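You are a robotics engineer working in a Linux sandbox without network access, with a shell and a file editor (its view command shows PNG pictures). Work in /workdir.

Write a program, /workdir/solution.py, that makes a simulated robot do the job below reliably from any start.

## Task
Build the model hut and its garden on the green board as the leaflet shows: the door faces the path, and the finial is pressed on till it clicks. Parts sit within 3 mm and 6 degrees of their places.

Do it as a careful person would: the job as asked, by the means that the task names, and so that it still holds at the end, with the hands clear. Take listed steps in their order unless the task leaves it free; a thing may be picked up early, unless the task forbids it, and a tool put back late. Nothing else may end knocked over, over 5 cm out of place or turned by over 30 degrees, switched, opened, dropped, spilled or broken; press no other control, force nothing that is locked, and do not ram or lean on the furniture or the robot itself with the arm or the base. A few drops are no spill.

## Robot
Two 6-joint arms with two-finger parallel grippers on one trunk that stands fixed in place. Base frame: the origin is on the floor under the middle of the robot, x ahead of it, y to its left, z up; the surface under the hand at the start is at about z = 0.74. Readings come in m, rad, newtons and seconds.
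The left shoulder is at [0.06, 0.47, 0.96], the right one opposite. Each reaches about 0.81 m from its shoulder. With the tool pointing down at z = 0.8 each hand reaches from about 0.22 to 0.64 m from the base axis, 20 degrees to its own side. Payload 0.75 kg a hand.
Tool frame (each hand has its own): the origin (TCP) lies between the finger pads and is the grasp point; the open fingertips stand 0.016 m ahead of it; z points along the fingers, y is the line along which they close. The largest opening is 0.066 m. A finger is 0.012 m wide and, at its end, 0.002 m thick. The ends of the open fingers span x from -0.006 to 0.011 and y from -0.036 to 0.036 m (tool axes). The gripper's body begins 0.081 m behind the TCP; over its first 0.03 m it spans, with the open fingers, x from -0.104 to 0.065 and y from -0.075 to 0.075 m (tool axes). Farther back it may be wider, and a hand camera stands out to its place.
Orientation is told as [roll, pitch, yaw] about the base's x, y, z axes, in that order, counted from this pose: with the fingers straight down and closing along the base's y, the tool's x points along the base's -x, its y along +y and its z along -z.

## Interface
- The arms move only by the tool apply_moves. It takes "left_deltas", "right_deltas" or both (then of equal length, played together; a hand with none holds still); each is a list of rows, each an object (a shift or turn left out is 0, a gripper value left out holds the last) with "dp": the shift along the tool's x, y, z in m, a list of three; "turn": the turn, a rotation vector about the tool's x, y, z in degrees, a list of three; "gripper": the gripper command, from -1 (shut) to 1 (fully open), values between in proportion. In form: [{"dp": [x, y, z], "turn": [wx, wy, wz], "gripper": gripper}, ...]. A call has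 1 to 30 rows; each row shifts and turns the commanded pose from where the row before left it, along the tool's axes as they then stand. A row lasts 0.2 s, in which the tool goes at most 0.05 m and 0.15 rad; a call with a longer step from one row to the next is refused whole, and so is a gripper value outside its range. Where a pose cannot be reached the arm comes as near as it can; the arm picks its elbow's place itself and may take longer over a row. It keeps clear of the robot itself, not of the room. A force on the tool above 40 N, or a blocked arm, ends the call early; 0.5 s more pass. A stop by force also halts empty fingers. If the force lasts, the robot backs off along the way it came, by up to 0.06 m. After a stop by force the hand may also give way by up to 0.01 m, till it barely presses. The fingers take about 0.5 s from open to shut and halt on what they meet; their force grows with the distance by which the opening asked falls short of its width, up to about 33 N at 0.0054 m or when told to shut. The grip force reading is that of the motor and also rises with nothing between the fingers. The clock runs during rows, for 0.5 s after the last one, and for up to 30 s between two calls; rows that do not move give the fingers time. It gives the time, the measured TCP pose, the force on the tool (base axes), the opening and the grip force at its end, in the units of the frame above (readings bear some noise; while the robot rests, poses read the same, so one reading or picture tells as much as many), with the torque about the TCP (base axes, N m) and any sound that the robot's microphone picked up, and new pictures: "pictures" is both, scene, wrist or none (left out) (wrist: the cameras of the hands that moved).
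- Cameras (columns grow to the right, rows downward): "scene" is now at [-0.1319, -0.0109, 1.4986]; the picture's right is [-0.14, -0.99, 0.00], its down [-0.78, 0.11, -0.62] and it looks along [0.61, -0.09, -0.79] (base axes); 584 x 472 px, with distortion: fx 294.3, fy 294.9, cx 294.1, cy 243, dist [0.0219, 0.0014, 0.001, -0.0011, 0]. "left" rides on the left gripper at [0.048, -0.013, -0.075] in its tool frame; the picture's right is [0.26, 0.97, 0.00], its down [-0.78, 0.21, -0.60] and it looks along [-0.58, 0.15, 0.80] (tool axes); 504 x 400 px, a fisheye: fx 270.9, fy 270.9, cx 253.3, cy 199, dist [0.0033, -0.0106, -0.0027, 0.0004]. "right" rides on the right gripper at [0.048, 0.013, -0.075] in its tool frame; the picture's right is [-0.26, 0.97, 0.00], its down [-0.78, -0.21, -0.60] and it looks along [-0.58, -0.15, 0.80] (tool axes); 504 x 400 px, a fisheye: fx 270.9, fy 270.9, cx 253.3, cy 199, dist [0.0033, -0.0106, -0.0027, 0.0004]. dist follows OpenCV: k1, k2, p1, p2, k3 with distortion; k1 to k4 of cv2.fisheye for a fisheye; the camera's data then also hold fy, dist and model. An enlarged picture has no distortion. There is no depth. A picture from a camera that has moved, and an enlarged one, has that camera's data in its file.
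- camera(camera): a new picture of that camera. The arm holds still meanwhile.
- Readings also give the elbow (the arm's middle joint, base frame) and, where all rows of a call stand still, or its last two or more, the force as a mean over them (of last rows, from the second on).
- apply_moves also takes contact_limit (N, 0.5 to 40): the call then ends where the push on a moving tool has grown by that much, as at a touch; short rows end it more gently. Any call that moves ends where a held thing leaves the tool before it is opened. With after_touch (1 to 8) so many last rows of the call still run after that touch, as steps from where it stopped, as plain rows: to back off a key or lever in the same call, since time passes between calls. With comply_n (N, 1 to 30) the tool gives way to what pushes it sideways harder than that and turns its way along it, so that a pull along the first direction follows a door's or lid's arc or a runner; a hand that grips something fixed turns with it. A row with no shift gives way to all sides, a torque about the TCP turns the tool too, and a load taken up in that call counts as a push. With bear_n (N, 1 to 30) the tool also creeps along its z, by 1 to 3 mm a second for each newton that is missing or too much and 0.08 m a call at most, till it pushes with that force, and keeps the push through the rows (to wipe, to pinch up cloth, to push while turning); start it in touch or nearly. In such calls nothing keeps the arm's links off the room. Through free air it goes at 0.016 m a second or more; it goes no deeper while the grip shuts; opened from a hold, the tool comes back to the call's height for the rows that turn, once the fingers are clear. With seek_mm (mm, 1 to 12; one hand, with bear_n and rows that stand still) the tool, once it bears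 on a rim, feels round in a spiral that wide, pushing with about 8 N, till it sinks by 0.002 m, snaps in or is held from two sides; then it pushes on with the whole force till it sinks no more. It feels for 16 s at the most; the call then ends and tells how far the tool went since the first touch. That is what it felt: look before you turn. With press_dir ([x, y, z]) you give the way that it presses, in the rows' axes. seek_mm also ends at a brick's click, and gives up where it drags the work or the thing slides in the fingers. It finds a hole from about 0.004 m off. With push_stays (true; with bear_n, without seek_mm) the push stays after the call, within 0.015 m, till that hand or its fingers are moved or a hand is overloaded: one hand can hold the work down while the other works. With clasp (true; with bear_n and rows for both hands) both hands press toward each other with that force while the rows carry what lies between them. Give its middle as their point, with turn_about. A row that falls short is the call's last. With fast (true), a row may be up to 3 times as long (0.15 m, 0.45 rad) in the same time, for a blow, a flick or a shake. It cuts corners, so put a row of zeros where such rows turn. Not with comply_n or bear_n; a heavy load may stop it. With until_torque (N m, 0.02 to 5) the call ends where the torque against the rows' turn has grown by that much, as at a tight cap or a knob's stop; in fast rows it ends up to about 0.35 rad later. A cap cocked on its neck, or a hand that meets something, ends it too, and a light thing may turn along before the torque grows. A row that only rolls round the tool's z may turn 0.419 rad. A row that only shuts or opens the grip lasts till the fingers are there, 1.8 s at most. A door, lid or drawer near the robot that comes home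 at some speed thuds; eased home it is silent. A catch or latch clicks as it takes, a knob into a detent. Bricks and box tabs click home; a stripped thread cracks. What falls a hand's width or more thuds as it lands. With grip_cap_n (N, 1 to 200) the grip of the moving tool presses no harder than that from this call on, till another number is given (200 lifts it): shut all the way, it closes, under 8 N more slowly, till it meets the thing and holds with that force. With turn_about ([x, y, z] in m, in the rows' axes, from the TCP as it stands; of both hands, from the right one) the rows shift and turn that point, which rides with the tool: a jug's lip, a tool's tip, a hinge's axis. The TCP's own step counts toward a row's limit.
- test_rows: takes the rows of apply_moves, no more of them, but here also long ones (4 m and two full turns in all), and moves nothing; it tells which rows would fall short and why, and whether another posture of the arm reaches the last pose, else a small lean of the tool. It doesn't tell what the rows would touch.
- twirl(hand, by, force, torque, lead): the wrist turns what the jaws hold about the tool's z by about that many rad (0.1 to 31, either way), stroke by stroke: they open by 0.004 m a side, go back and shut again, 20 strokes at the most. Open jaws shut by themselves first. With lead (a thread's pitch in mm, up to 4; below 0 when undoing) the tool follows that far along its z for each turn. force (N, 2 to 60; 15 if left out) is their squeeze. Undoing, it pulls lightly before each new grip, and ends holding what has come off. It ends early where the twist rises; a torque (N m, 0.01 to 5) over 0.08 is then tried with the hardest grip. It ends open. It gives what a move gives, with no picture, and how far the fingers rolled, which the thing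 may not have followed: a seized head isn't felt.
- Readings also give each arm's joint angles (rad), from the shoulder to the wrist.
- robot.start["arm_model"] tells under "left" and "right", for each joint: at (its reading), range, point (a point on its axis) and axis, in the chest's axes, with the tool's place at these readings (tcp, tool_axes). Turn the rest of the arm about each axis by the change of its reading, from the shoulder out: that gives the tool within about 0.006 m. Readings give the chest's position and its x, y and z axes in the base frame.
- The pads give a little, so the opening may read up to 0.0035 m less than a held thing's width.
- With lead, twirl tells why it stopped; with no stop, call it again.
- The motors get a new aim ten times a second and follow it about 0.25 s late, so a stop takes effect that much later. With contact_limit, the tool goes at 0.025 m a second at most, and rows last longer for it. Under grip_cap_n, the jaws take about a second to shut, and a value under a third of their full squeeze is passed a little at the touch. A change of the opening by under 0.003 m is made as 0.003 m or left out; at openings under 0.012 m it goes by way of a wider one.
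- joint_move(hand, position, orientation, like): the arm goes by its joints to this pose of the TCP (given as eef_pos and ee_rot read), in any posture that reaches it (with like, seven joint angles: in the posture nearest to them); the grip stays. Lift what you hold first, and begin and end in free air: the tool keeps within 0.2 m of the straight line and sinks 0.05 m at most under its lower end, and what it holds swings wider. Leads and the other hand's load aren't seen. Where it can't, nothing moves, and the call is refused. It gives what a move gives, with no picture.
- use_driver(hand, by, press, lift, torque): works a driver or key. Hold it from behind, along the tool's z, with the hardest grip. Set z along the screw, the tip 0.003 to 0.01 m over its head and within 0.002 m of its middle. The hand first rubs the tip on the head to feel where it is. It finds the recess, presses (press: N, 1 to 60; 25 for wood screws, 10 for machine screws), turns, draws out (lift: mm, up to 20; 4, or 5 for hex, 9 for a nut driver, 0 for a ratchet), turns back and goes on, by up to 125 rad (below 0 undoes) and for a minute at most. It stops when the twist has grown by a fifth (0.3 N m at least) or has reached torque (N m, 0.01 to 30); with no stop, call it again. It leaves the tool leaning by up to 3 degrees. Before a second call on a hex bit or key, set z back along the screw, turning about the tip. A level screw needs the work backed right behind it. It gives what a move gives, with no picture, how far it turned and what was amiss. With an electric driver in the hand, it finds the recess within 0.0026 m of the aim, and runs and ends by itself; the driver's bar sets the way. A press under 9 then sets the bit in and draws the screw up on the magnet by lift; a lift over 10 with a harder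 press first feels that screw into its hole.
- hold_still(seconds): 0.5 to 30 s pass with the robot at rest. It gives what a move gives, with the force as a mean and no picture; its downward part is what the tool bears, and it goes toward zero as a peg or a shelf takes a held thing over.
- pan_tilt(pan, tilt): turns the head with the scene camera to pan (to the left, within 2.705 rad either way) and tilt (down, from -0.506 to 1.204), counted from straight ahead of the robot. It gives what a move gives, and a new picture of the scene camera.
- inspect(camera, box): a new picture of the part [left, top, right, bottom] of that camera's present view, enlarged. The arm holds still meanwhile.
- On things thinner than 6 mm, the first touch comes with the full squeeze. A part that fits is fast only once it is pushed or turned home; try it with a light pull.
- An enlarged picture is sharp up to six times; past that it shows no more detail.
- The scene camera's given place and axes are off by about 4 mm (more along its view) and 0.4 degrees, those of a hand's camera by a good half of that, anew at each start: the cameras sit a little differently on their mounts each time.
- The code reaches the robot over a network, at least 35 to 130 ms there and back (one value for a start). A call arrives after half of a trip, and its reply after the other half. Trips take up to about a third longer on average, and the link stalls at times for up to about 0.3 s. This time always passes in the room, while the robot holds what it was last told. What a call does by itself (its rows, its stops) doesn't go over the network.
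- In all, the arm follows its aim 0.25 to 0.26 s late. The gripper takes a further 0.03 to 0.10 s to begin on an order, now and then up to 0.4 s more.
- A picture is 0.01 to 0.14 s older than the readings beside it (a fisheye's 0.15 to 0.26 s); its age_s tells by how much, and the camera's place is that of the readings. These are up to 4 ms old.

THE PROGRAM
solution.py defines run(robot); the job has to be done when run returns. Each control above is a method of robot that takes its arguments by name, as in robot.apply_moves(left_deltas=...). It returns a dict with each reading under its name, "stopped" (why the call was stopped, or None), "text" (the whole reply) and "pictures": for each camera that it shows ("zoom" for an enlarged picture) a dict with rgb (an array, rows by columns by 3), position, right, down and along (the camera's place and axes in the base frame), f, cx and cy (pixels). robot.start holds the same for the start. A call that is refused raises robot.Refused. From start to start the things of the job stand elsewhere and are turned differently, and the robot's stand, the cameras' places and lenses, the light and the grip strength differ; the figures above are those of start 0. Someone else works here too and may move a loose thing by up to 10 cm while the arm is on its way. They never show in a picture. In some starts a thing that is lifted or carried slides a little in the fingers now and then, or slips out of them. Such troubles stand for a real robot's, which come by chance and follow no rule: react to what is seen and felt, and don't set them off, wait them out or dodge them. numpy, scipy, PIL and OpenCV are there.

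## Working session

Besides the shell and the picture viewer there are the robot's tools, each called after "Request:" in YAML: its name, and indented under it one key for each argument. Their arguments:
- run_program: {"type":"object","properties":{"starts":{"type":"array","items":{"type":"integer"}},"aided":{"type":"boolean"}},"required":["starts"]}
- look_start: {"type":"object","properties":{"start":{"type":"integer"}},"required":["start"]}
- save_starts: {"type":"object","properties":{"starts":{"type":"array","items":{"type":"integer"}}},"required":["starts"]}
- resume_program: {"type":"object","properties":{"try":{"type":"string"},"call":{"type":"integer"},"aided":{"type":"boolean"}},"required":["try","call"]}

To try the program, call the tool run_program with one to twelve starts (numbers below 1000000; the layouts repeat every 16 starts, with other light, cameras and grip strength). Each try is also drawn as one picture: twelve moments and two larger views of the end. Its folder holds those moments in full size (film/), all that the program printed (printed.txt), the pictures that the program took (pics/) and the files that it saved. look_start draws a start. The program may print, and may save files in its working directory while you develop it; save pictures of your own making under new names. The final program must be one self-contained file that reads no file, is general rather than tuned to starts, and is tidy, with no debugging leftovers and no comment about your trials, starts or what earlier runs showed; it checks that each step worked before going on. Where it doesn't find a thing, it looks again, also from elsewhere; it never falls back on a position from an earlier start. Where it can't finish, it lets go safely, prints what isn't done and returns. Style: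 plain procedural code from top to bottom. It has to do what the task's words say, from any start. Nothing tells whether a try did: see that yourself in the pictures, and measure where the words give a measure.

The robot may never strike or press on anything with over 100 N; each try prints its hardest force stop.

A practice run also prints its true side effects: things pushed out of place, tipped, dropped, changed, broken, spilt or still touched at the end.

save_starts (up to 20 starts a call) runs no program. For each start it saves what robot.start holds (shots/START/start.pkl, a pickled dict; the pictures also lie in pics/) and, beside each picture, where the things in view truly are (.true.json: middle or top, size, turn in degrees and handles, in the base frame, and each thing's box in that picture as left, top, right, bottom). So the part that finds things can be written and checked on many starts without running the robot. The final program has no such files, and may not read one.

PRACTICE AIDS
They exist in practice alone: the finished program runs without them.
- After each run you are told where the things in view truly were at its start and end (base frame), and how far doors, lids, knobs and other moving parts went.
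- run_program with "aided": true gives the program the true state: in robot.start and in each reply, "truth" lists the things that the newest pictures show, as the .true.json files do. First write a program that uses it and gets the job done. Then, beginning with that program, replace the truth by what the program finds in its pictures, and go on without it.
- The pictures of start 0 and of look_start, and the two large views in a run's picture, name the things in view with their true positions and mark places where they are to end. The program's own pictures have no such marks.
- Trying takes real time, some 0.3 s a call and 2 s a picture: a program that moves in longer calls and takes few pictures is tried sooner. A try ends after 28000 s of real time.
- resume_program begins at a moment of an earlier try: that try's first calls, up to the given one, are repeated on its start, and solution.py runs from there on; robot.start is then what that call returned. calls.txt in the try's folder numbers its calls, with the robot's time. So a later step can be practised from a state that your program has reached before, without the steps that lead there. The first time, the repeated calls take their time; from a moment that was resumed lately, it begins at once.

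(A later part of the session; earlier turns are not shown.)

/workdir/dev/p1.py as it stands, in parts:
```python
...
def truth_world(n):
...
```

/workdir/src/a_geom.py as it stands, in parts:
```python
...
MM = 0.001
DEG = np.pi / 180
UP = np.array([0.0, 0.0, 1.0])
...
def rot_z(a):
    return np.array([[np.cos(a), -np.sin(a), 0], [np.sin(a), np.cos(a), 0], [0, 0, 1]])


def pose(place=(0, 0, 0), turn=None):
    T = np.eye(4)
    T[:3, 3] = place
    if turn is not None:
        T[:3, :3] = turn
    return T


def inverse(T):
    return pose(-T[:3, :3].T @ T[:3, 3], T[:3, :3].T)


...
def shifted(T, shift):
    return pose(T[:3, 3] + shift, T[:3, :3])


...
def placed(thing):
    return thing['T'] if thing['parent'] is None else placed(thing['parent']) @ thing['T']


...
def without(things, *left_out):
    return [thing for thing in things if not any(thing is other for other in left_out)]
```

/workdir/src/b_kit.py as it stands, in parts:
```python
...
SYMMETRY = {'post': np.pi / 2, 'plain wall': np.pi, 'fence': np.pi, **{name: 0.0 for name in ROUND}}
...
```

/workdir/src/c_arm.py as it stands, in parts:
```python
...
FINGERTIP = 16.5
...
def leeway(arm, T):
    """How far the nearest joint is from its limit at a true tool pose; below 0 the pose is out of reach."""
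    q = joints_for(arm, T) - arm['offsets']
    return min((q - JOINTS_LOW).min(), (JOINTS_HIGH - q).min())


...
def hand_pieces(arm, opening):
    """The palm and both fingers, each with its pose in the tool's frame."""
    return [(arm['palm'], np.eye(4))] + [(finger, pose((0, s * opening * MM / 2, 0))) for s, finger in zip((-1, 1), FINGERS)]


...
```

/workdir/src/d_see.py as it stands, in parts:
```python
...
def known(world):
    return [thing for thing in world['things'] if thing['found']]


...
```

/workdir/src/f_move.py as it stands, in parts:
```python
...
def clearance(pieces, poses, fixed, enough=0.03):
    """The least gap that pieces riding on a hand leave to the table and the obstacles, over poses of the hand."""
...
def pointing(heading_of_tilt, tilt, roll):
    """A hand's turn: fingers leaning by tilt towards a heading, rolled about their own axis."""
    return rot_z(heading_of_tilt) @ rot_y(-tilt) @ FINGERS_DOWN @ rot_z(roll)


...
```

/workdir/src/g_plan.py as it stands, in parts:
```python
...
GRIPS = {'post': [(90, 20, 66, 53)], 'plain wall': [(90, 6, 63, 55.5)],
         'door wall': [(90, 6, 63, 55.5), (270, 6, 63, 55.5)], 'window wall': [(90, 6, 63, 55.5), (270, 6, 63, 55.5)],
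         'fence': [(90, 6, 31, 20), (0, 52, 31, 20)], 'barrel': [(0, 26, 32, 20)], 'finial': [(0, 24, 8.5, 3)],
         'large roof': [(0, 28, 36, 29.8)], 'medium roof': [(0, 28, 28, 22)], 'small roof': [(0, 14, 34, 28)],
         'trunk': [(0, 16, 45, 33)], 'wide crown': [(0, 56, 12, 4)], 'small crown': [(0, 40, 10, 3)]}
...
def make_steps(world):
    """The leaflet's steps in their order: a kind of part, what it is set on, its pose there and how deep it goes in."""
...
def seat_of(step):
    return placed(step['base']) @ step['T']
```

```bash
cd /workdir; cat > dev/p2.py <<'E'
exec(open('/workdir/dev/p1.py').read().split("if __name__")[0])
def best_gap(w,part,step,grips):
    fixed=[(t,inverse(placed(t))) for t in without(known(w),part,w['leaflet'])]; out=[]
    for arm in w['arms']:
        b=(-99,)
        for grip,width in grips:
            period=SYMMETRY.get(part['name'],2*np.pi) or np.pi/24
            for a in np.arange(0,2*np.pi-0.01,period):
                at=seat_of(step)@pose(turn=rot_z(a)); T=at@grip
                lee=min(leeway(arm,T),leeway(arm,shifted(T,UP*0.025)))
                if lee<0.02: continue
                palm,*fing=hand_pieces(arm,width+10)
                g1=clearance([palm],[T,shifted(T,UP*0.015)],fixed+[(part,inverse(at))],0.03)
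                if g1<b[0]*1e-3: continue
                g2=clearance(fing,[T,shifted(T,UP*0.015)],fixed,0.03)
                if min(g1,g2+0.005)*1e3>b[0]: b=(round(min(g1,g2+0.005)*1e3,1),round(g1*1e3),round(g2*1e3),'tilt',round(np.arcsin(grip[2,0])/DEG),'w',width,'lee',round(lee,2),'hd',round(np.arctan2(T[1,2],T[0,2])/DEG))
        out.append((arm['name'][0],)+tuple(float(x) if isinstance(x,np.floating) else x for x in b))
    return out
def grips(name,high):
    for across,width,cross,low in GRIPS[name]:
        cross+=high; low+=high
        for tilt in np.radians(np.arange(-76,77,4)):
            beyond=min((cross+2*abs(np.sin(tilt))-low-5*abs(np.sin(tilt)))/np.cos(tilt),16.0)
            turn=pointing((across-90)*DEG,tilt,0); middle=UP*(low+5*abs(np.sin(tilt))+beyond*np.cos(tilt))
            yield pose((middle+turn[:,2]*(beyond-FINGERTIP))*MM,turn),width
for n in map(int,sys.argv[1:]):
    w=truth_world(n); free=list(w['parts']); steps=make_steps(w)
    for k,st in enumerate(steps):
        part=[p for p in free if p['name']==st['name']][0]; free=without(free,part)
        if k<4 and n==7 or k>=15: print(n,k,st['name'],best_gap(w,part,st,list(grips(st['name'],4 if k>=15 else 0))),flush=True)
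        if k<15 and not (k<4 and n==7): part['parent'],part['T']=st['base'],st['T']
        else: part['found']=False
E
export OMP_NUM_THREADS=1; (python3 dev/p2.py 7 8 > /tmp/o1 2>&1 &) ; python3 dev/p2.py 10 15; sleep 5; cat /tmp/o1
```

```text
10 15 fence [('l', -12.5, -12, -8, 'tilt', -32, 'w', 52, 'lee', 0.08, 'hd', -64), ('r', 18.8, 19, 14, 'tilt', 24, 'w', 6, 'lee', 0.21, 'hd', 26)]
10 16 fence [('l', -14.7, -15, -9, 'tilt', -44, 'w', 52, 'lee', 0.05, 'hd', -64), ('r', -5.3, -5, 7, 'tilt', -12, 'w', 6, 'lee', 0.09, 'hd', 26)]
10 17 fence [('l', -99), ('r', 2.5, 3, 13, 'tilt', -32, 'w', 6, 'lee', 0.04, 'hd', 26)]
10 18 barrel [('l', -9.5, -9, -4, 'tilt', -28, 'w', 26, 'lee', 0.02, 'hd', -12), ('r', -2.0, -2, 1, 'tilt', 56, 'w', 26, 'lee', 0.02, 'hd', 86)]
15 15 fence [('l', 18.8, 19, 14, 'tilt', 24, 'w', 6, 'lee', 0.18, 'hd', 11), ('r', 18.8, 19, 14, 'tilt', 24, 'w', 6, 'lee', 0.29, 'hd', 11)]
15 16 fence [('l', -12.5, -12, -8, 'tilt', -32, 'w', 52, 'lee', 0.07, 'hd', -79), ('r', -13.2, -13, 5, 'tilt', 56, 'w', 6, 'lee', 0.03, 'hd', 11)]
15 17 fence [('l', -99), ('r', -99)]
15 18 barrel [('l', -9.2, -9, -5, 'tilt', -24, 'w', 26, 'lee', 0.12, 'hd', -4), ('r', -99)]
7 0 post [('l', 30.0, 30, 30, 'tilt', 60, 'w', 20, 'lee', 0.38, 'hd', 1), ('r', 30.0, 30, 30, 'tilt', 52, 'w', 20, 'lee', 0.04, 'hd', 91)]
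7 1 post [('l', 30.0, 30, 30, 'tilt', 52, 'w', 20, 'lee', 0.28, 'hd', 1), ('r', -99)]
7 2 post [('l', 30.0, 30, 30, 'tilt', 60, 'w', 20, 'lee', 0.19, 'hd', 1), ('r', 30.0, 30, 30, 'tilt', 60, 'w', 20, 'lee', 0.21, 'hd', 1)]
7 3 post [('l', -99), ('r', 30.0, 30, 30, 'tilt', 52, 'w', 20, 'lee', 0.03, 'hd', 1)]
7 15 fence [('l', 18.8, 19, 14, 'tilt', 24, 'w', 6, 'lee', 0.44, 'hd', -89), ('r', -9.0, -9, 6, 'tilt', -76, 'w', 6, 'lee', 0.06, 'hd', 91)]
7 16 fence [('l', 19.0, 24, 14, 'tilt', -60, 'w', 52, 'lee', 0.16, 'hd', 1), ('r', 19.0, 24, 14, 'tilt', -60, 'w', 52, 'lee', 0.3, 'hd', 1)]
7 17 fence [('l', 6.7, 7, 13, 'tilt', 28, 'w', 6, 'lee', 0.05, 'hd', -89), ('r', 19.0, 30, 14, 'tilt', -8, 'w', 6, 'lee', 0.45, 'hd', 91)]
7 18 barrel [('l', 11.9, 12, 7, 'tilt', 56, 'w', 26, 'lee', 0.09, 'hd', -14), ('r', 19.0, 19, 14, 'tilt', -52, 'w', 26, 'lee', 0.24, 'hd', 16)]
8 15 fence [('l', 18.8, 19, 14, 'tilt', 24, 'w', 6, 'lee', 0.36, 'hd', -2), ('r', 18.8, 19, 14, 'tilt', 24, 'w', 6, 'lee', 0.45, 'hd', -2)]
8 16 fence [('l', -9.2, -9, -6, 'tilt', -24, 'w', 52, 'lee', 0.14, 'hd', -92), ('r', 19.0, 20, 14, 'tilt', -56, 'w', 52, 'lee', 0.31, 'hd', 88)]
8 17 fence [('l', -99), ('r', 18.1, 30, 13, 'tilt', 44, 'w', 52, 'lee', 0.16, 'hd', 88)]
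8 18 barrel [('l', -3.6, -4, -3, 'tilt', -12, 'w', 26, 'lee', 0.03, 'hd', -2), ('r', 17.5, 19, 12, 'tilt', -52, 'w', 26, 'lee', 0.1, 'hd', 88)]
```

```bash
cd /workdir && ls && wc -l src/*.py dev/hooks.py && cat dev/mk.sh && cat src/a_geom.py src/b_kit.py
```

```text
__pycache__
dev
pics
runs
shots
solution.py
src
src_old
start0
  203 src/a_geom.py
  119 src/b_kit.py
  205 src/c_arm.py
  400 src/d_see.py
  108 src/e_find.py
  200 src/f_move.py
  149 src/g_plan.py
  194 src/h_handle.py
   80 dev/hooks.py
 1658 total
#!/bin/bash
# mk.sh [experiment file]: sources + hooks + experiment
cd /workdir; cat src/[a-z]_*.py dev/hooks.py $1 > solution.py; python3 -m py_compile solution.py
"""Builds the model hut and its garden with two soft arms, guided by their cameras."""
import cv2
import numpy as np
from scipy.linalg import block_diag
from scipy.spatial import ConvexHull
from scipy.spatial.transform import Rotation

MM = 0.001
DEG = np.pi / 180
UP = np.array([0.0, 0.0, 1.0])
TABLE_Z = 0.74


# ---------------------------------------------------------------- poses

def rot_x(a):
    return np.array([[1, 0, 0], [0, np.cos(a), -np.sin(a)], [0, np.sin(a), np.cos(a)]])


def rot_y(a):
    return np.array([[np.cos(a), 0, np.sin(a)], [0, 1, 0], [-np.sin(a), 0, np.cos(a)]])


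def rot_z(a):
    return np.array([[np.cos(a), -np.sin(a), 0], [np.sin(a), np.cos(a), 0], [0, 0, 1]])


def pose(place=(0, 0, 0), turn=None):
    T = np.eye(4)
    T[:3, 3] = place
    if turn is not None:
        T[:3, :3] = turn
    return T


def inverse(T):
    return pose(-T[:3, :3].T @ T[:3, 3], T[:3, :3].T)


def carry(T, points):
    return np.asarray(points) @ T[:3, :3].T + T[:3, 3]


def turn_of(vector):
    return cv2.Rodrigues(np.asarray(vector, float))[0]


def vector_of(turn):
    return Rotation.from_matrix(turn).as_rotvec()


def step_pose(step):
    return pose(step[:3], turn_of(step[3:]))


def step_of(T):
    return np.concatenate([T[:3, 3], vector_of(T[:3, :3])])


def adjoint(T):
    """Turns a small step along a pose's own axes into the shift and turn that it gives the room's origin."""
    R = T[:3, :3]
    return np.block([[R, np.cross(T[:3, 3], R.T).T], [np.zeros((3, 3)), R]])


def shifted(T, shift):
    return pose(T[:3, 3] + shift, T[:3, :3])


def heading(T):
    return np.arctan2(T[1, 0], T[0, 0])


def lean(T):
    return np.arccos(np.clip(T[2, 2], -1, 1))


def wrapped(angle, period=2 * np.pi):
    return (angle + period / 2) % period - period / 2


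def length(v):
    return np.linalg.norm(v, axis=-1)


def unit(v):
    return v / (length(v)[..., None] + 1e-12)


# ---------------------------------------------------------------- solids (sizes in mm)

def hull(corners, stuff, flat=False):
    """A convex solid. A flat one is a mark on a face: a hole, a path."""
    corners = np.array(corners, float) * MM
    planes = []
    for plane in ConvexHull(corners).equations:
        if not any(np.allclose(plane, other, atol=1e-6) for other in planes):
            planes.append(plane)
    planes = np.array(planes)
    on = np.abs(corners @ planes[:, :3].T + planes[:, 3]) < 1e-7
    edges = []
    for i in range(len(planes)):
        for j in range(i):
            ends = corners[on[:, i] & on[:, j]]
            if len(ends) == 2 and (not flat or max(planes[i, 2], planes[j, 2]) > 0.99):
                edges.append([ends[0], ends[1], planes[i, :3], planes[j, :3]])
    middle = corners.mean(0)
    return {'planes': planes[np.arange(8) % len(planes)], 'edges': np.array(edges), 'stuff': stuff, 'flat': flat,
            'corners': corners, 'middle': middle, 'reach': length(corners - middle).max()}


def box(x, y, z, stuff, flat=False):
    return hull([(a, b, c) for a in x for b in y for c in z], stuff, flat)


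def span(middle, width):
    return middle - width / 2, middle + width / 2


def turned(profile, stuff, at=(0, 0), flat=False):
    """A round solid from its outline [(radius, height), ...], as a list of cone slices."""
    profile = np.array(profile, float) * MM
    at = np.array(at, float) * MM
    sides = unit(np.diff(profile, axis=0)[:, ::-1] * [1, -1])
    slices = []
    for i in range(len(sides)):
        (r0, z0), (r1, z1) = profile[i], profile[i + 1]
        rings = [(r1, z1, sides[i], sides[i + 1] if i + 1 < len(sides) else np.array([0.0, 1.0]))]
        if i == 0 and not flat:
            rings.append((r0, z0, sides[0], np.array([0.0, -1.0])))
        slices.append({'cone': np.array([at[0], at[1], r0, z0, r1, z1]), 'rings': rings, 'side': sides[i],
                       'stuff': stuff, 'flat': flat, 'middle': np.array([at[0], at[1], (z0 + z1) / 2]),
                       'reach': np.hypot(max(r0, r1), (z1 - z0) / 2)})
    return slices


def skin_of(solids):
    """Points along the edges of the solids, for collision tests."""
    points = [np.zeros((0, 3))]
    for solid in solids:
        for a, b, _, _ in solid.get('edges', []):
            points.append(np.linspace(a, b, 2 + int(length(b - a) / (6 * MM))))
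        if 'cone' in solid:
            x, y, r0, z0, r1, z1 = solid['cone']
            for r, z in np.linspace((r0, z0), (r1, z1), 2 + int((z1 - z0) / (12 * MM))):
                a = np.linspace(0, 2 * np.pi, 8 + int(r / MM), endpoint=False)
                points.append(np.column_stack([x + r * np.cos(a), y + r * np.sin(a), z + 0 * a]))
    return np.unique(np.concatenate(points).round(4), axis=0)


def shape(solids, bulk=None):
    """What a thing looks like (solids) and the room that it takes (bulk)."""
    bulk = [solid for solid in solids if not solid['flat']] if bulk is None else bulk
    skin = skin_of(bulk)
    middle = (skin.min(0) + skin.max(0)) / 2
    return {'solids': solids, 'bulk': bulk, 'skin': skin, 'middle': middle, 'reach': length(skin - middle).max()}


def distance_to(solids, points):
    """The signed distance of the nearest of the points from the solids; it errs on the small side."""
    nearest = 9.0
    for solid in solids:
        if 'planes' in solid:
            away = (points @ solid['planes'][:, :3].T + solid['planes'][:, 3]).max(-1)
        else:
            x, y, r0, z0, _, z1 = solid['cone']
            side = (length(points[..., :2] - (x, y)) - r0) * solid['side'][0] + (points[..., 2] - z0) * solid['side'][1]
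            away = np.maximum(side, np.maximum(z0 - points[..., 2], points[..., 2] - z1))
        nearest = min(nearest, away.min(initial=9.0))
    return nearest


def gap_between(one, other, T, enough):
    """The gap between two shapes, the first at pose T in the other's frame, as far as it is under enough."""
    if length(carry(T, one['middle']) - other['middle']) > one['reach'] + other['reach'] + enough:
        return enough
    for a, b, step in ((one, other, T), (other, one, inverse(T))):
        points = carry(step, a['skin'])
        points = points[length(points - b['middle']) < b['reach'] + enough]
        if len(points):
            enough = min(enough, distance_to(b['bulk'], points))
    return enough


def body(name, form=None, T=None, parent=None):
    """A rigid thing; T is its pose in its parent, or in the room if it has none."""
    return {'name': name, **(form or {}), 'T': np.eye(4) if T is None else T, 'parent': parent}


def placed(thing):
    return thing['T'] if thing['parent'] is None else placed(thing['parent']) @ thing['T']


def middle_of(thing):
    return carry(placed(thing), thing['middle'])


def rides_on(thing, other):
    return thing is other or (thing['parent'] is not None and rides_on(thing['parent'], other))


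def without(things, *left_out):
    return [thing for thing in things if not any(thing is other for other in left_out)]


# ---------------------------------------------------------------- the kit

COLOURS = {'table': (215, 180, 135), 'lawn': (145, 205, 115), 'hole': (73, 113, 57), 'path': (255, 240, 180),
           'bark': (150, 105, 75), 'holder': (195, 150, 104), 'wall': (255, 215, 88), 'white': (245, 235, 215),
           'pane': (115, 155, 200), 'tile': (215, 115, 78), 'peg': (230, 185, 130), 'blue': (90, 130, 190),
           'gold': (235, 185, 75), 'fir': (85, 145, 88), 'leaf': (133, 212, 99), 'dark': (50, 48, 48),
           'shade': (15, 42, 20), 'paper': (250, 255, 255)}
STUFFS = list(COLOURS)

HUT = (-35.0, 30.0)
POST_HOLES = [(HUT[0] + a, HUT[1] + b) for a in (-38, 38) for b in (-38, 38)]
FENCE_SLOTS = [(-92.0, -80.0), (25.0, -80.0), (92.0, -80.0)]
TREE_HOLE = (90.0, 52.0)
BARREL_HOLE = (66.0, -22.0)
LAWN = 20.0


def board_solids():
    top = (LAWN, LAWN + 0.05)
    solids = [box(span(0, 260), span(0, 200), (1.5, LAWN), 'lawn')]
    solids += [box(span(x, 20.8), span(y, 20.8), top, 'hole', True) for x, y in POST_HOLES]
    solids += [box(span(x, 53), span(y, 6.8), top, 'hole', True) for x, y in FENCE_SLOTS]
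    solids += turned([(8.4, z) for z in top], 'hole', TREE_HOLE, True)
    solids += turned([(13.4, z) for z in top], 'hole', BARREL_HOLE, True)
    path = [(-58, -99), (-11.4, -99), (-23.6, -10.7), (-45.8, -10.7)]
    return solids + [hull([(x, y, z) for x, y in path for z in top], 'path', True)]


def post_solids():
    ridges = [box(span(x, 5.95), span(y, 5.95), (0.2, 79.9), 'bark') for x in (-6.8, 6.8) for y in (-6.8, 6.8)]
    return ridges + [box(span(0, 9.7), span(0, 9.7), (0.22, 79.88), 'bark')]


def wall_solids(kind):
    """A wall runs along its x; its outer face looks along -y."""
    solids = [box(span(0, 63.4), span(0, 5.7), (0.3, 69.6), 'wall')]
    if kind == 'door':
        solids.append(box(span(0, 25.6), (-4.6, -2.5), (0.5, 43.7), 'bark'))
    if kind == 'window':
        solids.append(box(span(0, 25.5), (-4.5, -2.5), (28.2, 53.5), 'white'))
        solids += [box(span(x, 9.7), (-4.6, -4.5), span(z, 9.7), 'pane') for x in (-5.8, 5.8) for z in (35, 46.6)]
    return solids


def fence_solids():
    solids = [box(span(0, 51.4), span(0, 5.6), (0.2, 15.6), 'white'), box(span(0, 46), span(0, 3.9), (28.2, 32.8), 'white')]
    for x in (-21.3, -7.1, 7.1, 21.3):
        outline = [(x - 4.4, 15), (x + 4.4, 15), (x + 4.4, 39), (x, 43.7), (x - 4.4, 39)]
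        solids.append(hull([(a, y, z) for a, z in outline for y in (-2.8, 2.8)], 'white'))
    return solids


def block(width, depth, height):
    return [box(span(0, width), span(0, depth), (0, height), 'dark')]


SHAPES = {
    'post': shape(post_solids(), block(20, 20, 80)),
    'door wall': shape(wall_solids('door'), block(64, 6, 70)),
    'window wall': shape(wall_solids('window'), block(64, 6, 70)),
    'plain wall': shape(wall_solids('plain'), block(64, 6, 70)),
    'fence': shape(fence_solids(), block(52, 6, 44)),
    'barrel': shape(turned([(12, 0), (13, 1), (13, 40.6), (11.8, 41.8)], 'blue')),
    'finial': shape(turned([(12, 0), (12, 11), (11, 15), (7, 20), (3, 25), (0.7, 30)], 'gold')),
    'large roof': shape(turned([(32.5, 0), (34, 1.5), (34, 8.5)], 'peg') + turned([(70.3, 8.5), (63.7, 27.5)], 'tile')
                        + turned([(14, 27.5), (14, 40.2), (12.3, 41.8)], 'peg')),
    'medium roof': shape(turned([(64.2, 0), (49.3, 19.7)], 'tile') + turned([(14, 19.7), (14, 32.2), (12.3, 33.8)], 'peg')),
    'small roof': shape(turned([(50.2, 0), (37.4, 12), (23, 20.5), (7, 26)], 'tile')
                        + turned([(7, 26), (7, 36.2), (5.4, 37.8)], 'peg')),
    'trunk': shape(turned([(7, 0), (8, 1), (8, 54.8)], 'bark') + turned([(4, 54.8), (4, 93.7), (3, 94.7)], 'peg')),
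    'wide crown': shape(turned([(24, 0), (28, 8), (28, 15.5), (21, 23.7)], 'fir')
                        + turned([(4.4, 23.7), (4.4, 23.75)], 'shade', flat=True)),
    'small crown': shape(turned([(15.7, 0), (19.4, 5), (20, 12), (16.5, 20), (10.3, 26), (2, 29)], 'leaf')),
}
WEIGHTS = {'large roof': 1.5, 'medium roof': 1.1, 'small roof': 0.5}  # in N

# How the kit is packed in its two trays.
RACK = ([('post', x, 125) for x in (-90, -30, 30, 90)]
        + [('window wall', -55, 60), ('plain wall', 55, 60), ('window wall', -55, -5), ('door wall', 55, -5)]
        + [('fence', x, -70) for x in (-83, 0, 83)] + [('barrel', -55, -125), ('finial', 50, -125)])
TRAY = [('trunk', 85, 135), ('large roof', -55, 90), ('medium roof', -60, -75), ('small roof', 76, -108),
        ('wide crown', 86, 2), ('small crown', 85, 78)]
TRAY_FLOOR = 4.0
TRAY_HALF = np.array([135.0, 170.0])
ROUND = [name for name, _, _ in TRAY] + ['barrel', 'finial']
SYMMETRY = {'post': np.pi / 2, 'plain wall': np.pi, 'fence': np.pi, **{name: 0.0 for name in ROUND}}


def tray_shape(holders):
    x, y = TRAY_HALF
    rims = [box(span(side * (x - 2.5), 5), (-y, y), (0, 12), 'table') for side in (-1, 1)]
    rims += [box((-x, x), span(side * (y - 2.5), 5), (0, 12), 'table') for side in (-1, 1)]
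    return shape(holders, rims + [solid for solid in holders if not solid['flat']])


def rack_solids():
    height = (TRAY_FLOOR, 15.8)
    solids = [box(span(0, 215.8), span(125, 35.8), height, 'holder')]
    solids += [box(span(x, 22), span(125, 22), (15.8, 15.85), 'bark', True) for kind, x, _ in RACK if kind == 'post']
    for kind, x, y in RACK:
        if 'wall' in kind or kind == 'fence':
            half = 26 if kind == 'fence' else 32
            for side in (-1, 1):
                solids.append(box(span(x + side * (half + 2.35), 3), span(y, 7.5), height, 'holder'))
                solids += [box(span(x + side * (half - 1.45), 10.6), span(y + face * 5.6, 3.7), height, 'holder')
                           for face in (-1, 1)]
    return solids


def stand_solids():
    _, x, y = TRAY[0]
    return [box(span(x, 35.6), span(y, 35.6), (TRAY_FLOOR, 17.7), 'holder')] + turned([(9, 17.7), (9, 17.75)], 'bark', (x, y), True)


def leaflet_solids():
    """The leaflet leans back on its stand; its x runs along its foot."""
    return [hull([(x, y, z) for x in (-210, 210) for y, z in ((0, 2), (150, 258), (150, 0))], 'paper')]
```

```bash
cd /workdir && cat src/c_arm.py src/f_move.py
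```

```text
# ---------------------------------------------------------------- the arms

SIDES = ('left', 'right')
UPPER_ARM, ELBOW_SKEW, FOREARM, WRIST = np.hypot(0.05955, 0.3), np.arctan2(0.05955, 0.3), 0.3, 0.1998
TOOL_AXES = np.array([[0.0, 0, 1], [0, 1, 0], [-1, 0, 0]])
FINGERS_DOWN = np.diag([-1.0, 1, -1])
FINGERTIP = 16.5
FULL_OPENING = 66.0
JOINTS_LOW = np.array([-2.2, -1.2, -1.12, -2.6, 0.25, -3.0])
JOINTS_HIGH = np.array([2.2, 1.2, 1.3, 2.6, 2.17, 3.0])
GIVE = np.array([5.5, 5.3, 6.2, 12.0, 12.0, 12.0]) * 1e-3  # rad that a joint yields for each N m


def chain(arm, q):
    """The tool's pose at these joint angles, and a point and the axis of each joint."""
    waist = rot_z(q[0])
    fore = waist @ rot_y(q[1] + q[2])
    elbow = arm['shoulder'] + (waist @ rot_y(q[1] + ELBOW_SKEW))[:, 2] * UPPER_ARM
    wrist = elbow + fore[:, 0] * FOREARM
    rolled = fore @ rot_x(q[3])
    R = rolled @ rot_y(q[4]) @ rot_x(q[5]) @ TOOL_AXES
    points = np.array([arm['shoulder'], arm['shoulder'], elbow, wrist, wrist, wrist])
    axes = np.array([UP, waist[:, 1], waist[:, 1], fore[:, 0], rolled[:, 1], R[:, 2]])
    return pose(wrist + R[:, 2] * WRIST, R), points, axes


def tool_at(arm, q):
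    return chain(arm, q)[0]


def joints_for(arm, T):
    """Joint angles for a tool pose, elbow up; a pose out of reach gives the stretched arm."""
    w = T[:3, 3] - T[:3, 2] * WRIST - arm['shoulder']
    out, far = np.hypot(w[0], w[1]), length(w)
    upper = np.arctan2(out, w[2]) - np.arccos(min(1.0, (UPPER_ARM ** 2 + far ** 2 - FOREARM ** 2) / (2 * UPPER_ARM * far)))
    fore = np.arctan2(UPPER_ARM * np.cos(upper) - w[2], out - UPPER_ARM * np.sin(upper))
    waist = np.arctan2(w[1], w[0])
    M = (rot_z(waist) @ rot_y(fore)).T @ T[:3, :3] @ TOOL_AXES.T
    return np.array([waist, upper - ELBOW_SKEW, fore - upper + ELBOW_SKEW, np.arctan2(M[1, 0], -M[2, 0]),
                     np.arccos(np.clip(M[0, 0], -1, 1)), np.arctan2(M[0, 1], M[0, 2])])


def leeway(arm, T):
    """How far the nearest joint is from its limit at a true tool pose; below 0 the pose is out of reach."""
    q = joints_for(arm, T) - arm['offsets']
    return min((q - JOINTS_LOW).min(), (JOINTS_HIGH - q).min())


def jacobian(arm, q, point):
    _, points, axes = chain(arm, q)
    return np.vstack([np.cross(axes, point - points).T, axes.T])


def friction_of(arm, q):
    """For each joint: how far its aim leads it on average, and by how much more or less it must to move it."""
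    T, points, _ = chain(arm, q)
    upper, fore = np.maximum(((T[:3, 3] + points[3]) / 2 - points[1:3]) @ rot_z(q[0])[:, 0], 0.15)
    weight = 0.0 if arm['holds'] is None else WEIGHTS.get(arm['holds']['name'], 0.15)
    sag = np.array([0, -9 * upper, -4 * fore, 0, 0, 0]) * 1e-3 + GIVE * jacobian(arm, q, T[:3, 3])[2] * weight
    return sag, np.array([1.6, 30 * upper, 28 * fore, 1.2, 4.0, 1.0]) * 1e-3


def lead_of(arm, force, moment):
    """How far each joint's aim leads it, as the motors' torques tell; they are reported as a damped wrench."""
    effect = jacobian(arm, arm['q'], chain(arm, arm['q'])[1][3])
    wrench = np.concatenate([force, moment])
    return -GIVE * (effect.T @ wrench + np.clip(0.0028 * np.linalg.solve(effect, wrench) * (1, 1, 1, 0, 0, 0), -1.5, 1.5))


def read_pose(reply, side):
    turn = Rotation.from_euler('xyz', reply[side + '_ee_rot']).as_matrix()
    return pose(reply[side + '_eef_pos'], turn @ FINGERS_DOWN)


def finger_solids(y):
    """One finger, its tip at y from the middle."""
    s = np.sign(y)
    blade = ([(a, y + s * b, FINGERTIP) for a in (-5, 5) for b in (0, 1.5)]
             + [(a, y + s * b, -38) for a in (-24, 16.5) for b in (5.5, 20)])
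    return [hull(blade, 'dark'), box((-28, 25), (y + s * 5.5, y + s * 26), (-58, -38), 'dark'),
            box((-21, 18), (y + s * 7, y + s * 25), (-82, -58), 'dark')]


def palm_solids(side):
    y = -15 if side == 'left' else 15
    return [box((-24, 24), (-77, 77), (-110, -80), 'dark'), box((-36, 36), (-35, 35), (-110, -98), 'dark'),
            box((-30, 28), (-28, 28), (-230, -110), 'dark'), box((-107, -30), (-26, 26), (-142, -96), 'dark'),
            box((24, 66), span(y, 24), (-96, -70), 'dark')]


FINGERS = [shape(finger_solids(-1e-6)), shape(finger_solids(1e-6))]


def hand_pieces(arm, opening):
    """The palm and both fingers, each with its pose in the tool's frame."""
    return [(arm['palm'], np.eye(4))] + [(finger, pose((0, s * opening * MM / 2, 0))) for s, finger in zip((-1, 1), FINGERS)]


# ---------------------------------------------------------------- what is believed, and how surely

def doubt(shift, turn, about=(0, 0, 0)):
    """How far a thing may be off along and about its own axes (mm, degrees), turning about a point of it."""
    spread = np.diag(np.concatenate([np.broadcast_to(shift, 3) * MM, np.broadcast_to(turn, 3) * DEG]))
    spread[:3, 3:] = np.cross(about, np.eye(3)).T @ spread[3:, 3:]
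    return spread


def track(world, thing, spread):
    """Gives a thing six places in the covariance of all that is estimated."""
    thing['slot'] = slice(len(world['cover']), len(world['cover']) + 6)
    world['tracked'].append(thing)
    world['cover'] = block_diag(world['cover'], spread @ spread.T)
    return thing


def loosen(world, thing, spread):
    world['cover'][thing['slot'], thing['slot']] += spread @ spread.T


def fade(world, thing, kept):
    world['cover'][thing['slot']] *= kept
    world['cover'][:, thing['slot']] *= kept


def put(world, thing, parent, T, spread):
    """Believes a thing anew to be at pose T in a parent."""
    thing['parent'], thing['T'] = parent, T
    fade(world, thing, 0.0)
    loosen(world, thing, spread)


def sway(world, thing):
    """How each estimated value moves a thing, as the shift and turn that it gives the room's origin."""
    effect = np.zeros((6, len(world['cover'])))
    while thing is not None:
        if 'offsets' in thing:
            effect[:, thing['slot']] = jacobian(thing, thing['q'] + thing['offsets'], np.zeros(3))
        elif 'slot' in thing:
            effect[:, thing['slot']] = adjoint(placed(thing))
        thing = thing['parent']
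    return effect


def attach(world, thing, parent):
    """From now on the thing rides on the parent."""
    T = placed(thing)
    change = np.eye(len(world['cover']))
    change[thing['slot']] = adjoint(inverse(T)) @ (sway(world, thing) - sway(world, parent))
    world['cover'] = change @ world['cover'] @ change.T
    thing['parent'], thing['T'] = parent, T if parent is None else inverse(placed(parent)) @ T


def snapshot(world):
    return [thing['offsets' if 'offsets' in thing else 'T'] for thing in world['tracked']]


def nudge(world, homes, step):
    """Sets all estimates a step away from a snapshot."""
    for thing, home in zip(world['tracked'], homes):
        if 'offsets' in thing:
            thing['offsets'] = home + step[thing['slot']]
            thing['T'] = tool_at(thing, thing['q'] + thing['offsets'])
        else:
            thing['T'] = home @ step_pose(step[thing['slot']])


def learn(world, rows, misses, noise):
    """Takes in measurements: rows @ step should come to misses, give or take noise."""
    cover = world['cover']
    gain = cover @ rows.T @ np.linalg.inv(rows @ cover @ rows.T + np.diag(np.square(noise)))
    world['cover'] = cover - gain @ rows @ cover
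    nudge(world, snapshot(world), gain @ misses)


WOBBLE = doubt(0.35, 0.08)


def note(world, arm, T):
    """Takes in a new reading of a tool's pose. What the joint offsets leave unexplained fades with the way gone."""
    step = step_of(inverse(arm['read']) @ T)
    kept = np.exp(-length(step[:3]) / 0.06 - length(step[3:]) / 0.4)
    arm['hand']['T'] = step_pose(kept * step_of(arm['hand']['T']))
    fade(world, arm['hand'], kept)
    loosen(world, arm['hand'], WOBBLE * np.sqrt(1 - kept ** 2))
    loosen(world, arm, np.eye(6) * 2e-4 * (1 - kept))
    arm['read'], arm['q'] = T, joints_for(arm, T)
    arm['T'] = tool_at(arm, arm['q'] + arm['offsets'])


def make_arm(world, side, start):
    """An arm's readings are off by an offset in each joint; its camera sits a little off its given place."""
    T = read_pose(start, side)
    arm = body(side, T=T)
    arm.update(shoulder=np.array(start['chest position']) + start['arm_model'][side]['point'][1], read=T,
               offsets=np.zeros(6), lead=np.zeros(6), opening=start[side + '_gripper_width'] / MM,
               palm=shape(palm_solids(side)), holds=None)
    arm['q'] = joints_for(arm, T)
    track(world, arm, np.diag([0.016, 0.008, 0.008, 0.04, 0.03, 0.035]))
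    arm['hand'] = track(world, body(side + ' hand', parent=arm), WOBBLE)
    mount = inverse(T) @ given_pose(start['pictures'][side])
    arm['camera'] = track(world, body(side, T=mount, parent=arm['hand']), doubt((1.8, 1.8, 2.5), 0.25))
    arm['camera'].update(given=mount, whole=make_view(start['pictures'][side], arm['camera']))
    return arm


# ---------------------------------------------------------------- moving an arm

def true_joints(arm, T=None):
    """The readings at which the hand will truly be at a pose, the present one if none is given."""
    return arm['q'] if T is None else joints_for(arm, T @ inverse(arm['hand']['T'])) - arm['offsets']


def hand_at(arm, q):
    return tool_at(arm, q + arm['offsets'])


def take_in(world, arm, reply):
    side = arm['name']
    note(world, arm, read_pose(reply, side))
    arm['opening'] = reply[side + '_gripper_width'] / MM
    arm['force'] = np.array(reply.get(side + '_mean force', reply[side + '_force']))
    arm['lead'] = lead_of(arm, arm['force'], reply[side + '_moment'])
    world['reply'] = reply


def play(world, arm, rows, **options):
    """Runs rows and lets the arm come to rest; tells whether the rows ran to their end."""
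    for first in range(0, len(rows), 26):
        rest = [{}] * (4 if first + 26 >= len(rows) else 0)
        reply = world['robot'].apply_moves(**{arm['name'] + '_deltas': rows[first:first + 26] + rest}, **options)
        take_in(world, arm, reply)
        if reply['stopped']:
            return False
    return True


def rows_through(arm, aims, pace):
    """Rows that take the aim through these joint angles, at most pace mm a row; None is a pause."""
    rows, q = [], arm['q'] + arm['lead']
    T = tool_at(arm, q)
    for aim in aims:
        if aim is None:
            rows.append({})
            continue
        way = [tool_at(arm, between) for between in np.linspace(q, aim, 7)]
        steps = np.array([step_of(inverse(a) @ b) for a, b in zip(way, way[1:])])
        count = int(np.ceil(6 * max(length(steps[:, :3]).max() / (pace * MM), length(steps[:, 3:]).max() / (0.0033 * pace), 1e-6)))
        for between in np.linspace(q, aim, count + 1)[1:]:
            following = tool_at(arm, between)
            step = step_of(inverse(T) @ following)
            rows.append({'dp': step[:3].tolist(), 'turn': np.degrees(step[3:]).tolist()})
            T = following
        q = aim
    return rows


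def follow(world, arm, path, pace=40.0):
    """Takes the joints through a path of readings, aiming ahead by what sag and friction hold back."""
    aims, q = [], arm['q']
    slack = arm['lead'] - friction_of(arm, q)[0]
    for goal in path:
        if goal is not None:
            sag, friction = friction_of(arm, goal)
            slack, q = np.clip(np.clip(slack, -friction, friction) + 2 * (goal - q), -friction, friction), goal
        aims.append(None if goal is None else goal + sag + slack)
    return play(world, arm, rows_through(arm, aims, pace))


def straight(arm, start, goal, step=0.008):
    """Readings along the straight way between two poses of the hand."""
    way = step_of(inverse(start) @ goal)
    count = 1 + int(max(length(way[:3]) / step, length(way[3:]) / 0.1))
    return [true_joints(arm, start @ step_pose(way * k / count)) for k in range(1, count + 1)]


def error_of(arm, goal, point):
    """The shift of a point of the hand and the turn that would bring the hand to the goal, in the room's axes."""
    T = placed(arm['hand'])
    return np.concatenate([carry(goal, point) - carry(T, point), vector_of(goal[:3, :3] @ T[:3, :3].T)])


GRID = np.mgrid[-4:5, -4:5, -4:5].reshape(3, -1).T


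def creep(world, arm, shift, point, push=0.0):
    """Shifts a point of the hand by a little. The step is the one that is likeliest to do it, given how far each joint
    is from overcoming its friction. A push that is pent up counts toward the shift, so repeated steps press no harder;
    push is the force with which the point is to bear on what is under it."""
    effect = jacobian(arm, arm['q'] + arm['offsets'], carry(placed(arm['hand']), point))
    rates = np.linalg.inv(effect)[:, :3]
    sag, friction = friction_of(arm, arm['q'])
    slack, best = arm['lead'] - sag + GIVE * effect[2] * push, shift - UP * push * 2 * MM
    edge = np.clip(slack, -friction, friction)
    slack = edge + np.sign(slack) * np.maximum(np.abs(slack) - 1.15 * friction - 0.0005, 0)
    for size in (12.0, 4.0, 1.3, 0.4, 0.12):
        steps = best + GRID * size * MM
        cost = 0.1 * (length(steps - shift) / (MM + 0.5 * MM * push)) ** 2
        for scale in (0.8, 1.0, 1.2):
            pull = steps @ rates.T + slack + (scale - 1) * edge
            moved = (pull - np.clip(pull, -scale * friction, scale * friction)) @ effect[:3].T
            cost += (((moved - shift) / (np.array([0.2, 0.2, 0.7]) * MM)) ** 2).sum(1)
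        best = steps[cost.argmin()]
    count = 1 + int(length(best) / (10 * MM))
    return play(world, arm, [{'dp': (tool_at(arm, arm['q'] + arm['lead'])[:3, :3].T @ best / count).tolist()}] * count)


def set_grip(world, arm, opening, **options):
    return play(world, arm, [{'gripper': float(np.clip(opening / (FULL_OPENING / 2) - 1, -1, 1))}], **options)


# ---------------------------------------------------------------- free ways

def obstacles(world, arm, *left_out):
    """The shapes that the arm has to keep clear of, each with the inverse of its pose."""
    things = [thing for thing in without(known(world), *left_out) if not rides_on(thing, arm)]
    found = [(thing, inverse(placed(thing))) for thing in things]
    for other in without(world['arms'], arm):
        found += [(piece, inverse(placed(other['hand']) @ at)) for piece, at in hand_pieces(other, other['opening'])]
    return found


def clearance(pieces, poses, fixed, enough=0.03):
    """The least gap that pieces riding on a hand leave to the table and the obstacles, over poses of the hand."""
    middles = np.array([carry(inverse(back), form['middle']) for form, back in fixed]).reshape(-1, 3)
    reaches = np.array([form['reach'] for form, _ in fixed])
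    for T in poses:
        for piece, at in pieces:
            here = T @ at
            enough = min(enough, (piece['skin'] @ here[2, :3]).min() + here[2, 3] - TABLE_Z)
            for k in np.flatnonzero(length(middles - carry(here, piece['middle'])) < reaches + piece['reach'] + enough):
                enough = gap_between(piece, fixed[k][0], fixed[k][1] @ here, enough)
            if enough < -0.002:
                return enough
    return enough


def carried(arm):
    return hand_pieces(arm, arm['opening']) + ([] if arm['holds'] is None else [(arm['holds'], arm['holds']['T'])])


def travel(world, arm, goal, pace=40.0):
    """Goes to a pose by the lowest way that keeps clear of all that is known."""
    start, end = arm['q'], true_joints(arm, goal)
    pieces, fixed = carried(arm), obstacles(world, arm)
    ends = [clearance(pieces, [hand_at(arm, q)], fixed) for q in (start, end)]
    best = None
    for rise in (0.0, 0.02, 0.04, 0.07, 0.1, 0.14, 0.19, 0.25):
        path = [start, end]
        if rise > 0:
            top = max(hand_at(arm, q)[2, 3] for q in path) + rise - 0.02
            path = [start, raised(arm, start, top), raised(arm, end, top), end]
        way = np.concatenate([np.linspace(a, b, 2 + int(length((b - a) * (0.6, 0.6, 0.4, 0.2, 0.2, 0.1)) / 0.012))
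                              for a, b in zip(path, path[1:])])
        poses = [hand_at(arm, q) for q in way]
        spare = min(clearance(pieces, [T], fixed) - min([0.018] + [gap - 0.002 + 0.3 * length((T - poses[k])[:3, 3])
                                                                  for gap, k in zip(ends, (0, -1))]) for T in poses)
        if best is None or spare > best[0]:
            best = spare, path
        if spare >= 0:
            break
    path = best[1]
    return follow(world, arm, path[1:] if len(path) == 2 else [path[1], None, path[2], None, path[3]], pace)


def raised(arm, q, height):
    """Readings with the hand straight above where it is at q, or swung up from the shoulder if that is out of reach."""
    T = hand_at(arm, q)
    rise = max(height - T[2, 3], 0.0)
    for share in (1.0, 0.75, 0.5, 0.25, 0.0):
        above = shifted(T, UP * rise * share)
        if leeway(arm, above) > -0.03:
            break
    return true_joints(arm, above) - (0, rise * (1 - share) / length(T[:2, 3] - arm['shoulder'][:2]), 0, 0, 0, 0)


def park(world, arm):
    goal = pose((0.3, np.sign(arm['shoulder'][1]) * 0.55, 1.08), FINGERS_DOWN)
    if length(error_of(arm, goal, np.zeros(3))[:3]) > 0.04:
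        travel(world, arm, goal)


def pointing(heading_of_tilt, tilt, roll):
    """A hand's turn: fingers leaning by tilt towards a heading, rolled about their own axis."""
    return rot_z(heading_of_tilt) @ rot_y(-tilt) @ FINGERS_DOWN @ rot_z(roll)


def calibrate(world, arm):
    """Looks at the board and at the arm's own tray from several sides, which tells how its readings are off."""
    near = sorted(world['parts'], key=lambda part: length(middle_of(part) - arm['shoulder']))
    tray = np.mean([middle_of(part) for part in near if part['found'] and middle_of(part)[1] * arm['shoulder'][1] > 0], 0)
    board = middle_of(world['board'])
    plan = [(board, 0, 0), (board, 80, 25), (board, 155, -15), (tray, 110, 0), (tray, 10, 30), (tray, -80, -30),
            (board, -150, 20), (board, -70, -25)]
    for count, (target, roll, swing) in enumerate(plan):
        away = np.arctan2(*(target - arm['shoulder'])[1::-1])
        for tilt, back in [(tilt, back) for back in (0, 0.04, 0.08, 0.12) for tilt in (10, 20, 30, 40)]:
            turn = pointing(away + swing * DEG, tilt * DEG, roll * DEG)
            aside = (turn @ (0.07, 0, -0.1)) * (1, 1, 0) - back * rot_z(away)[:, 0]
            goal = pose(target * (1, 1, 0) + aside + UP * (TABLE_Z + 0.12 + 0.02 * (count < 2)), turn)
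            if leeway(arm, goal) > 0.03 and clearance(carried(arm), [goal], obstacles(world, arm)) > 0.025:
                travel(world, arm, goal)
                fit(world, [take(world, arm['camera'])], known(world), [world['board']] if target is board else [], 0.45)
                break
```

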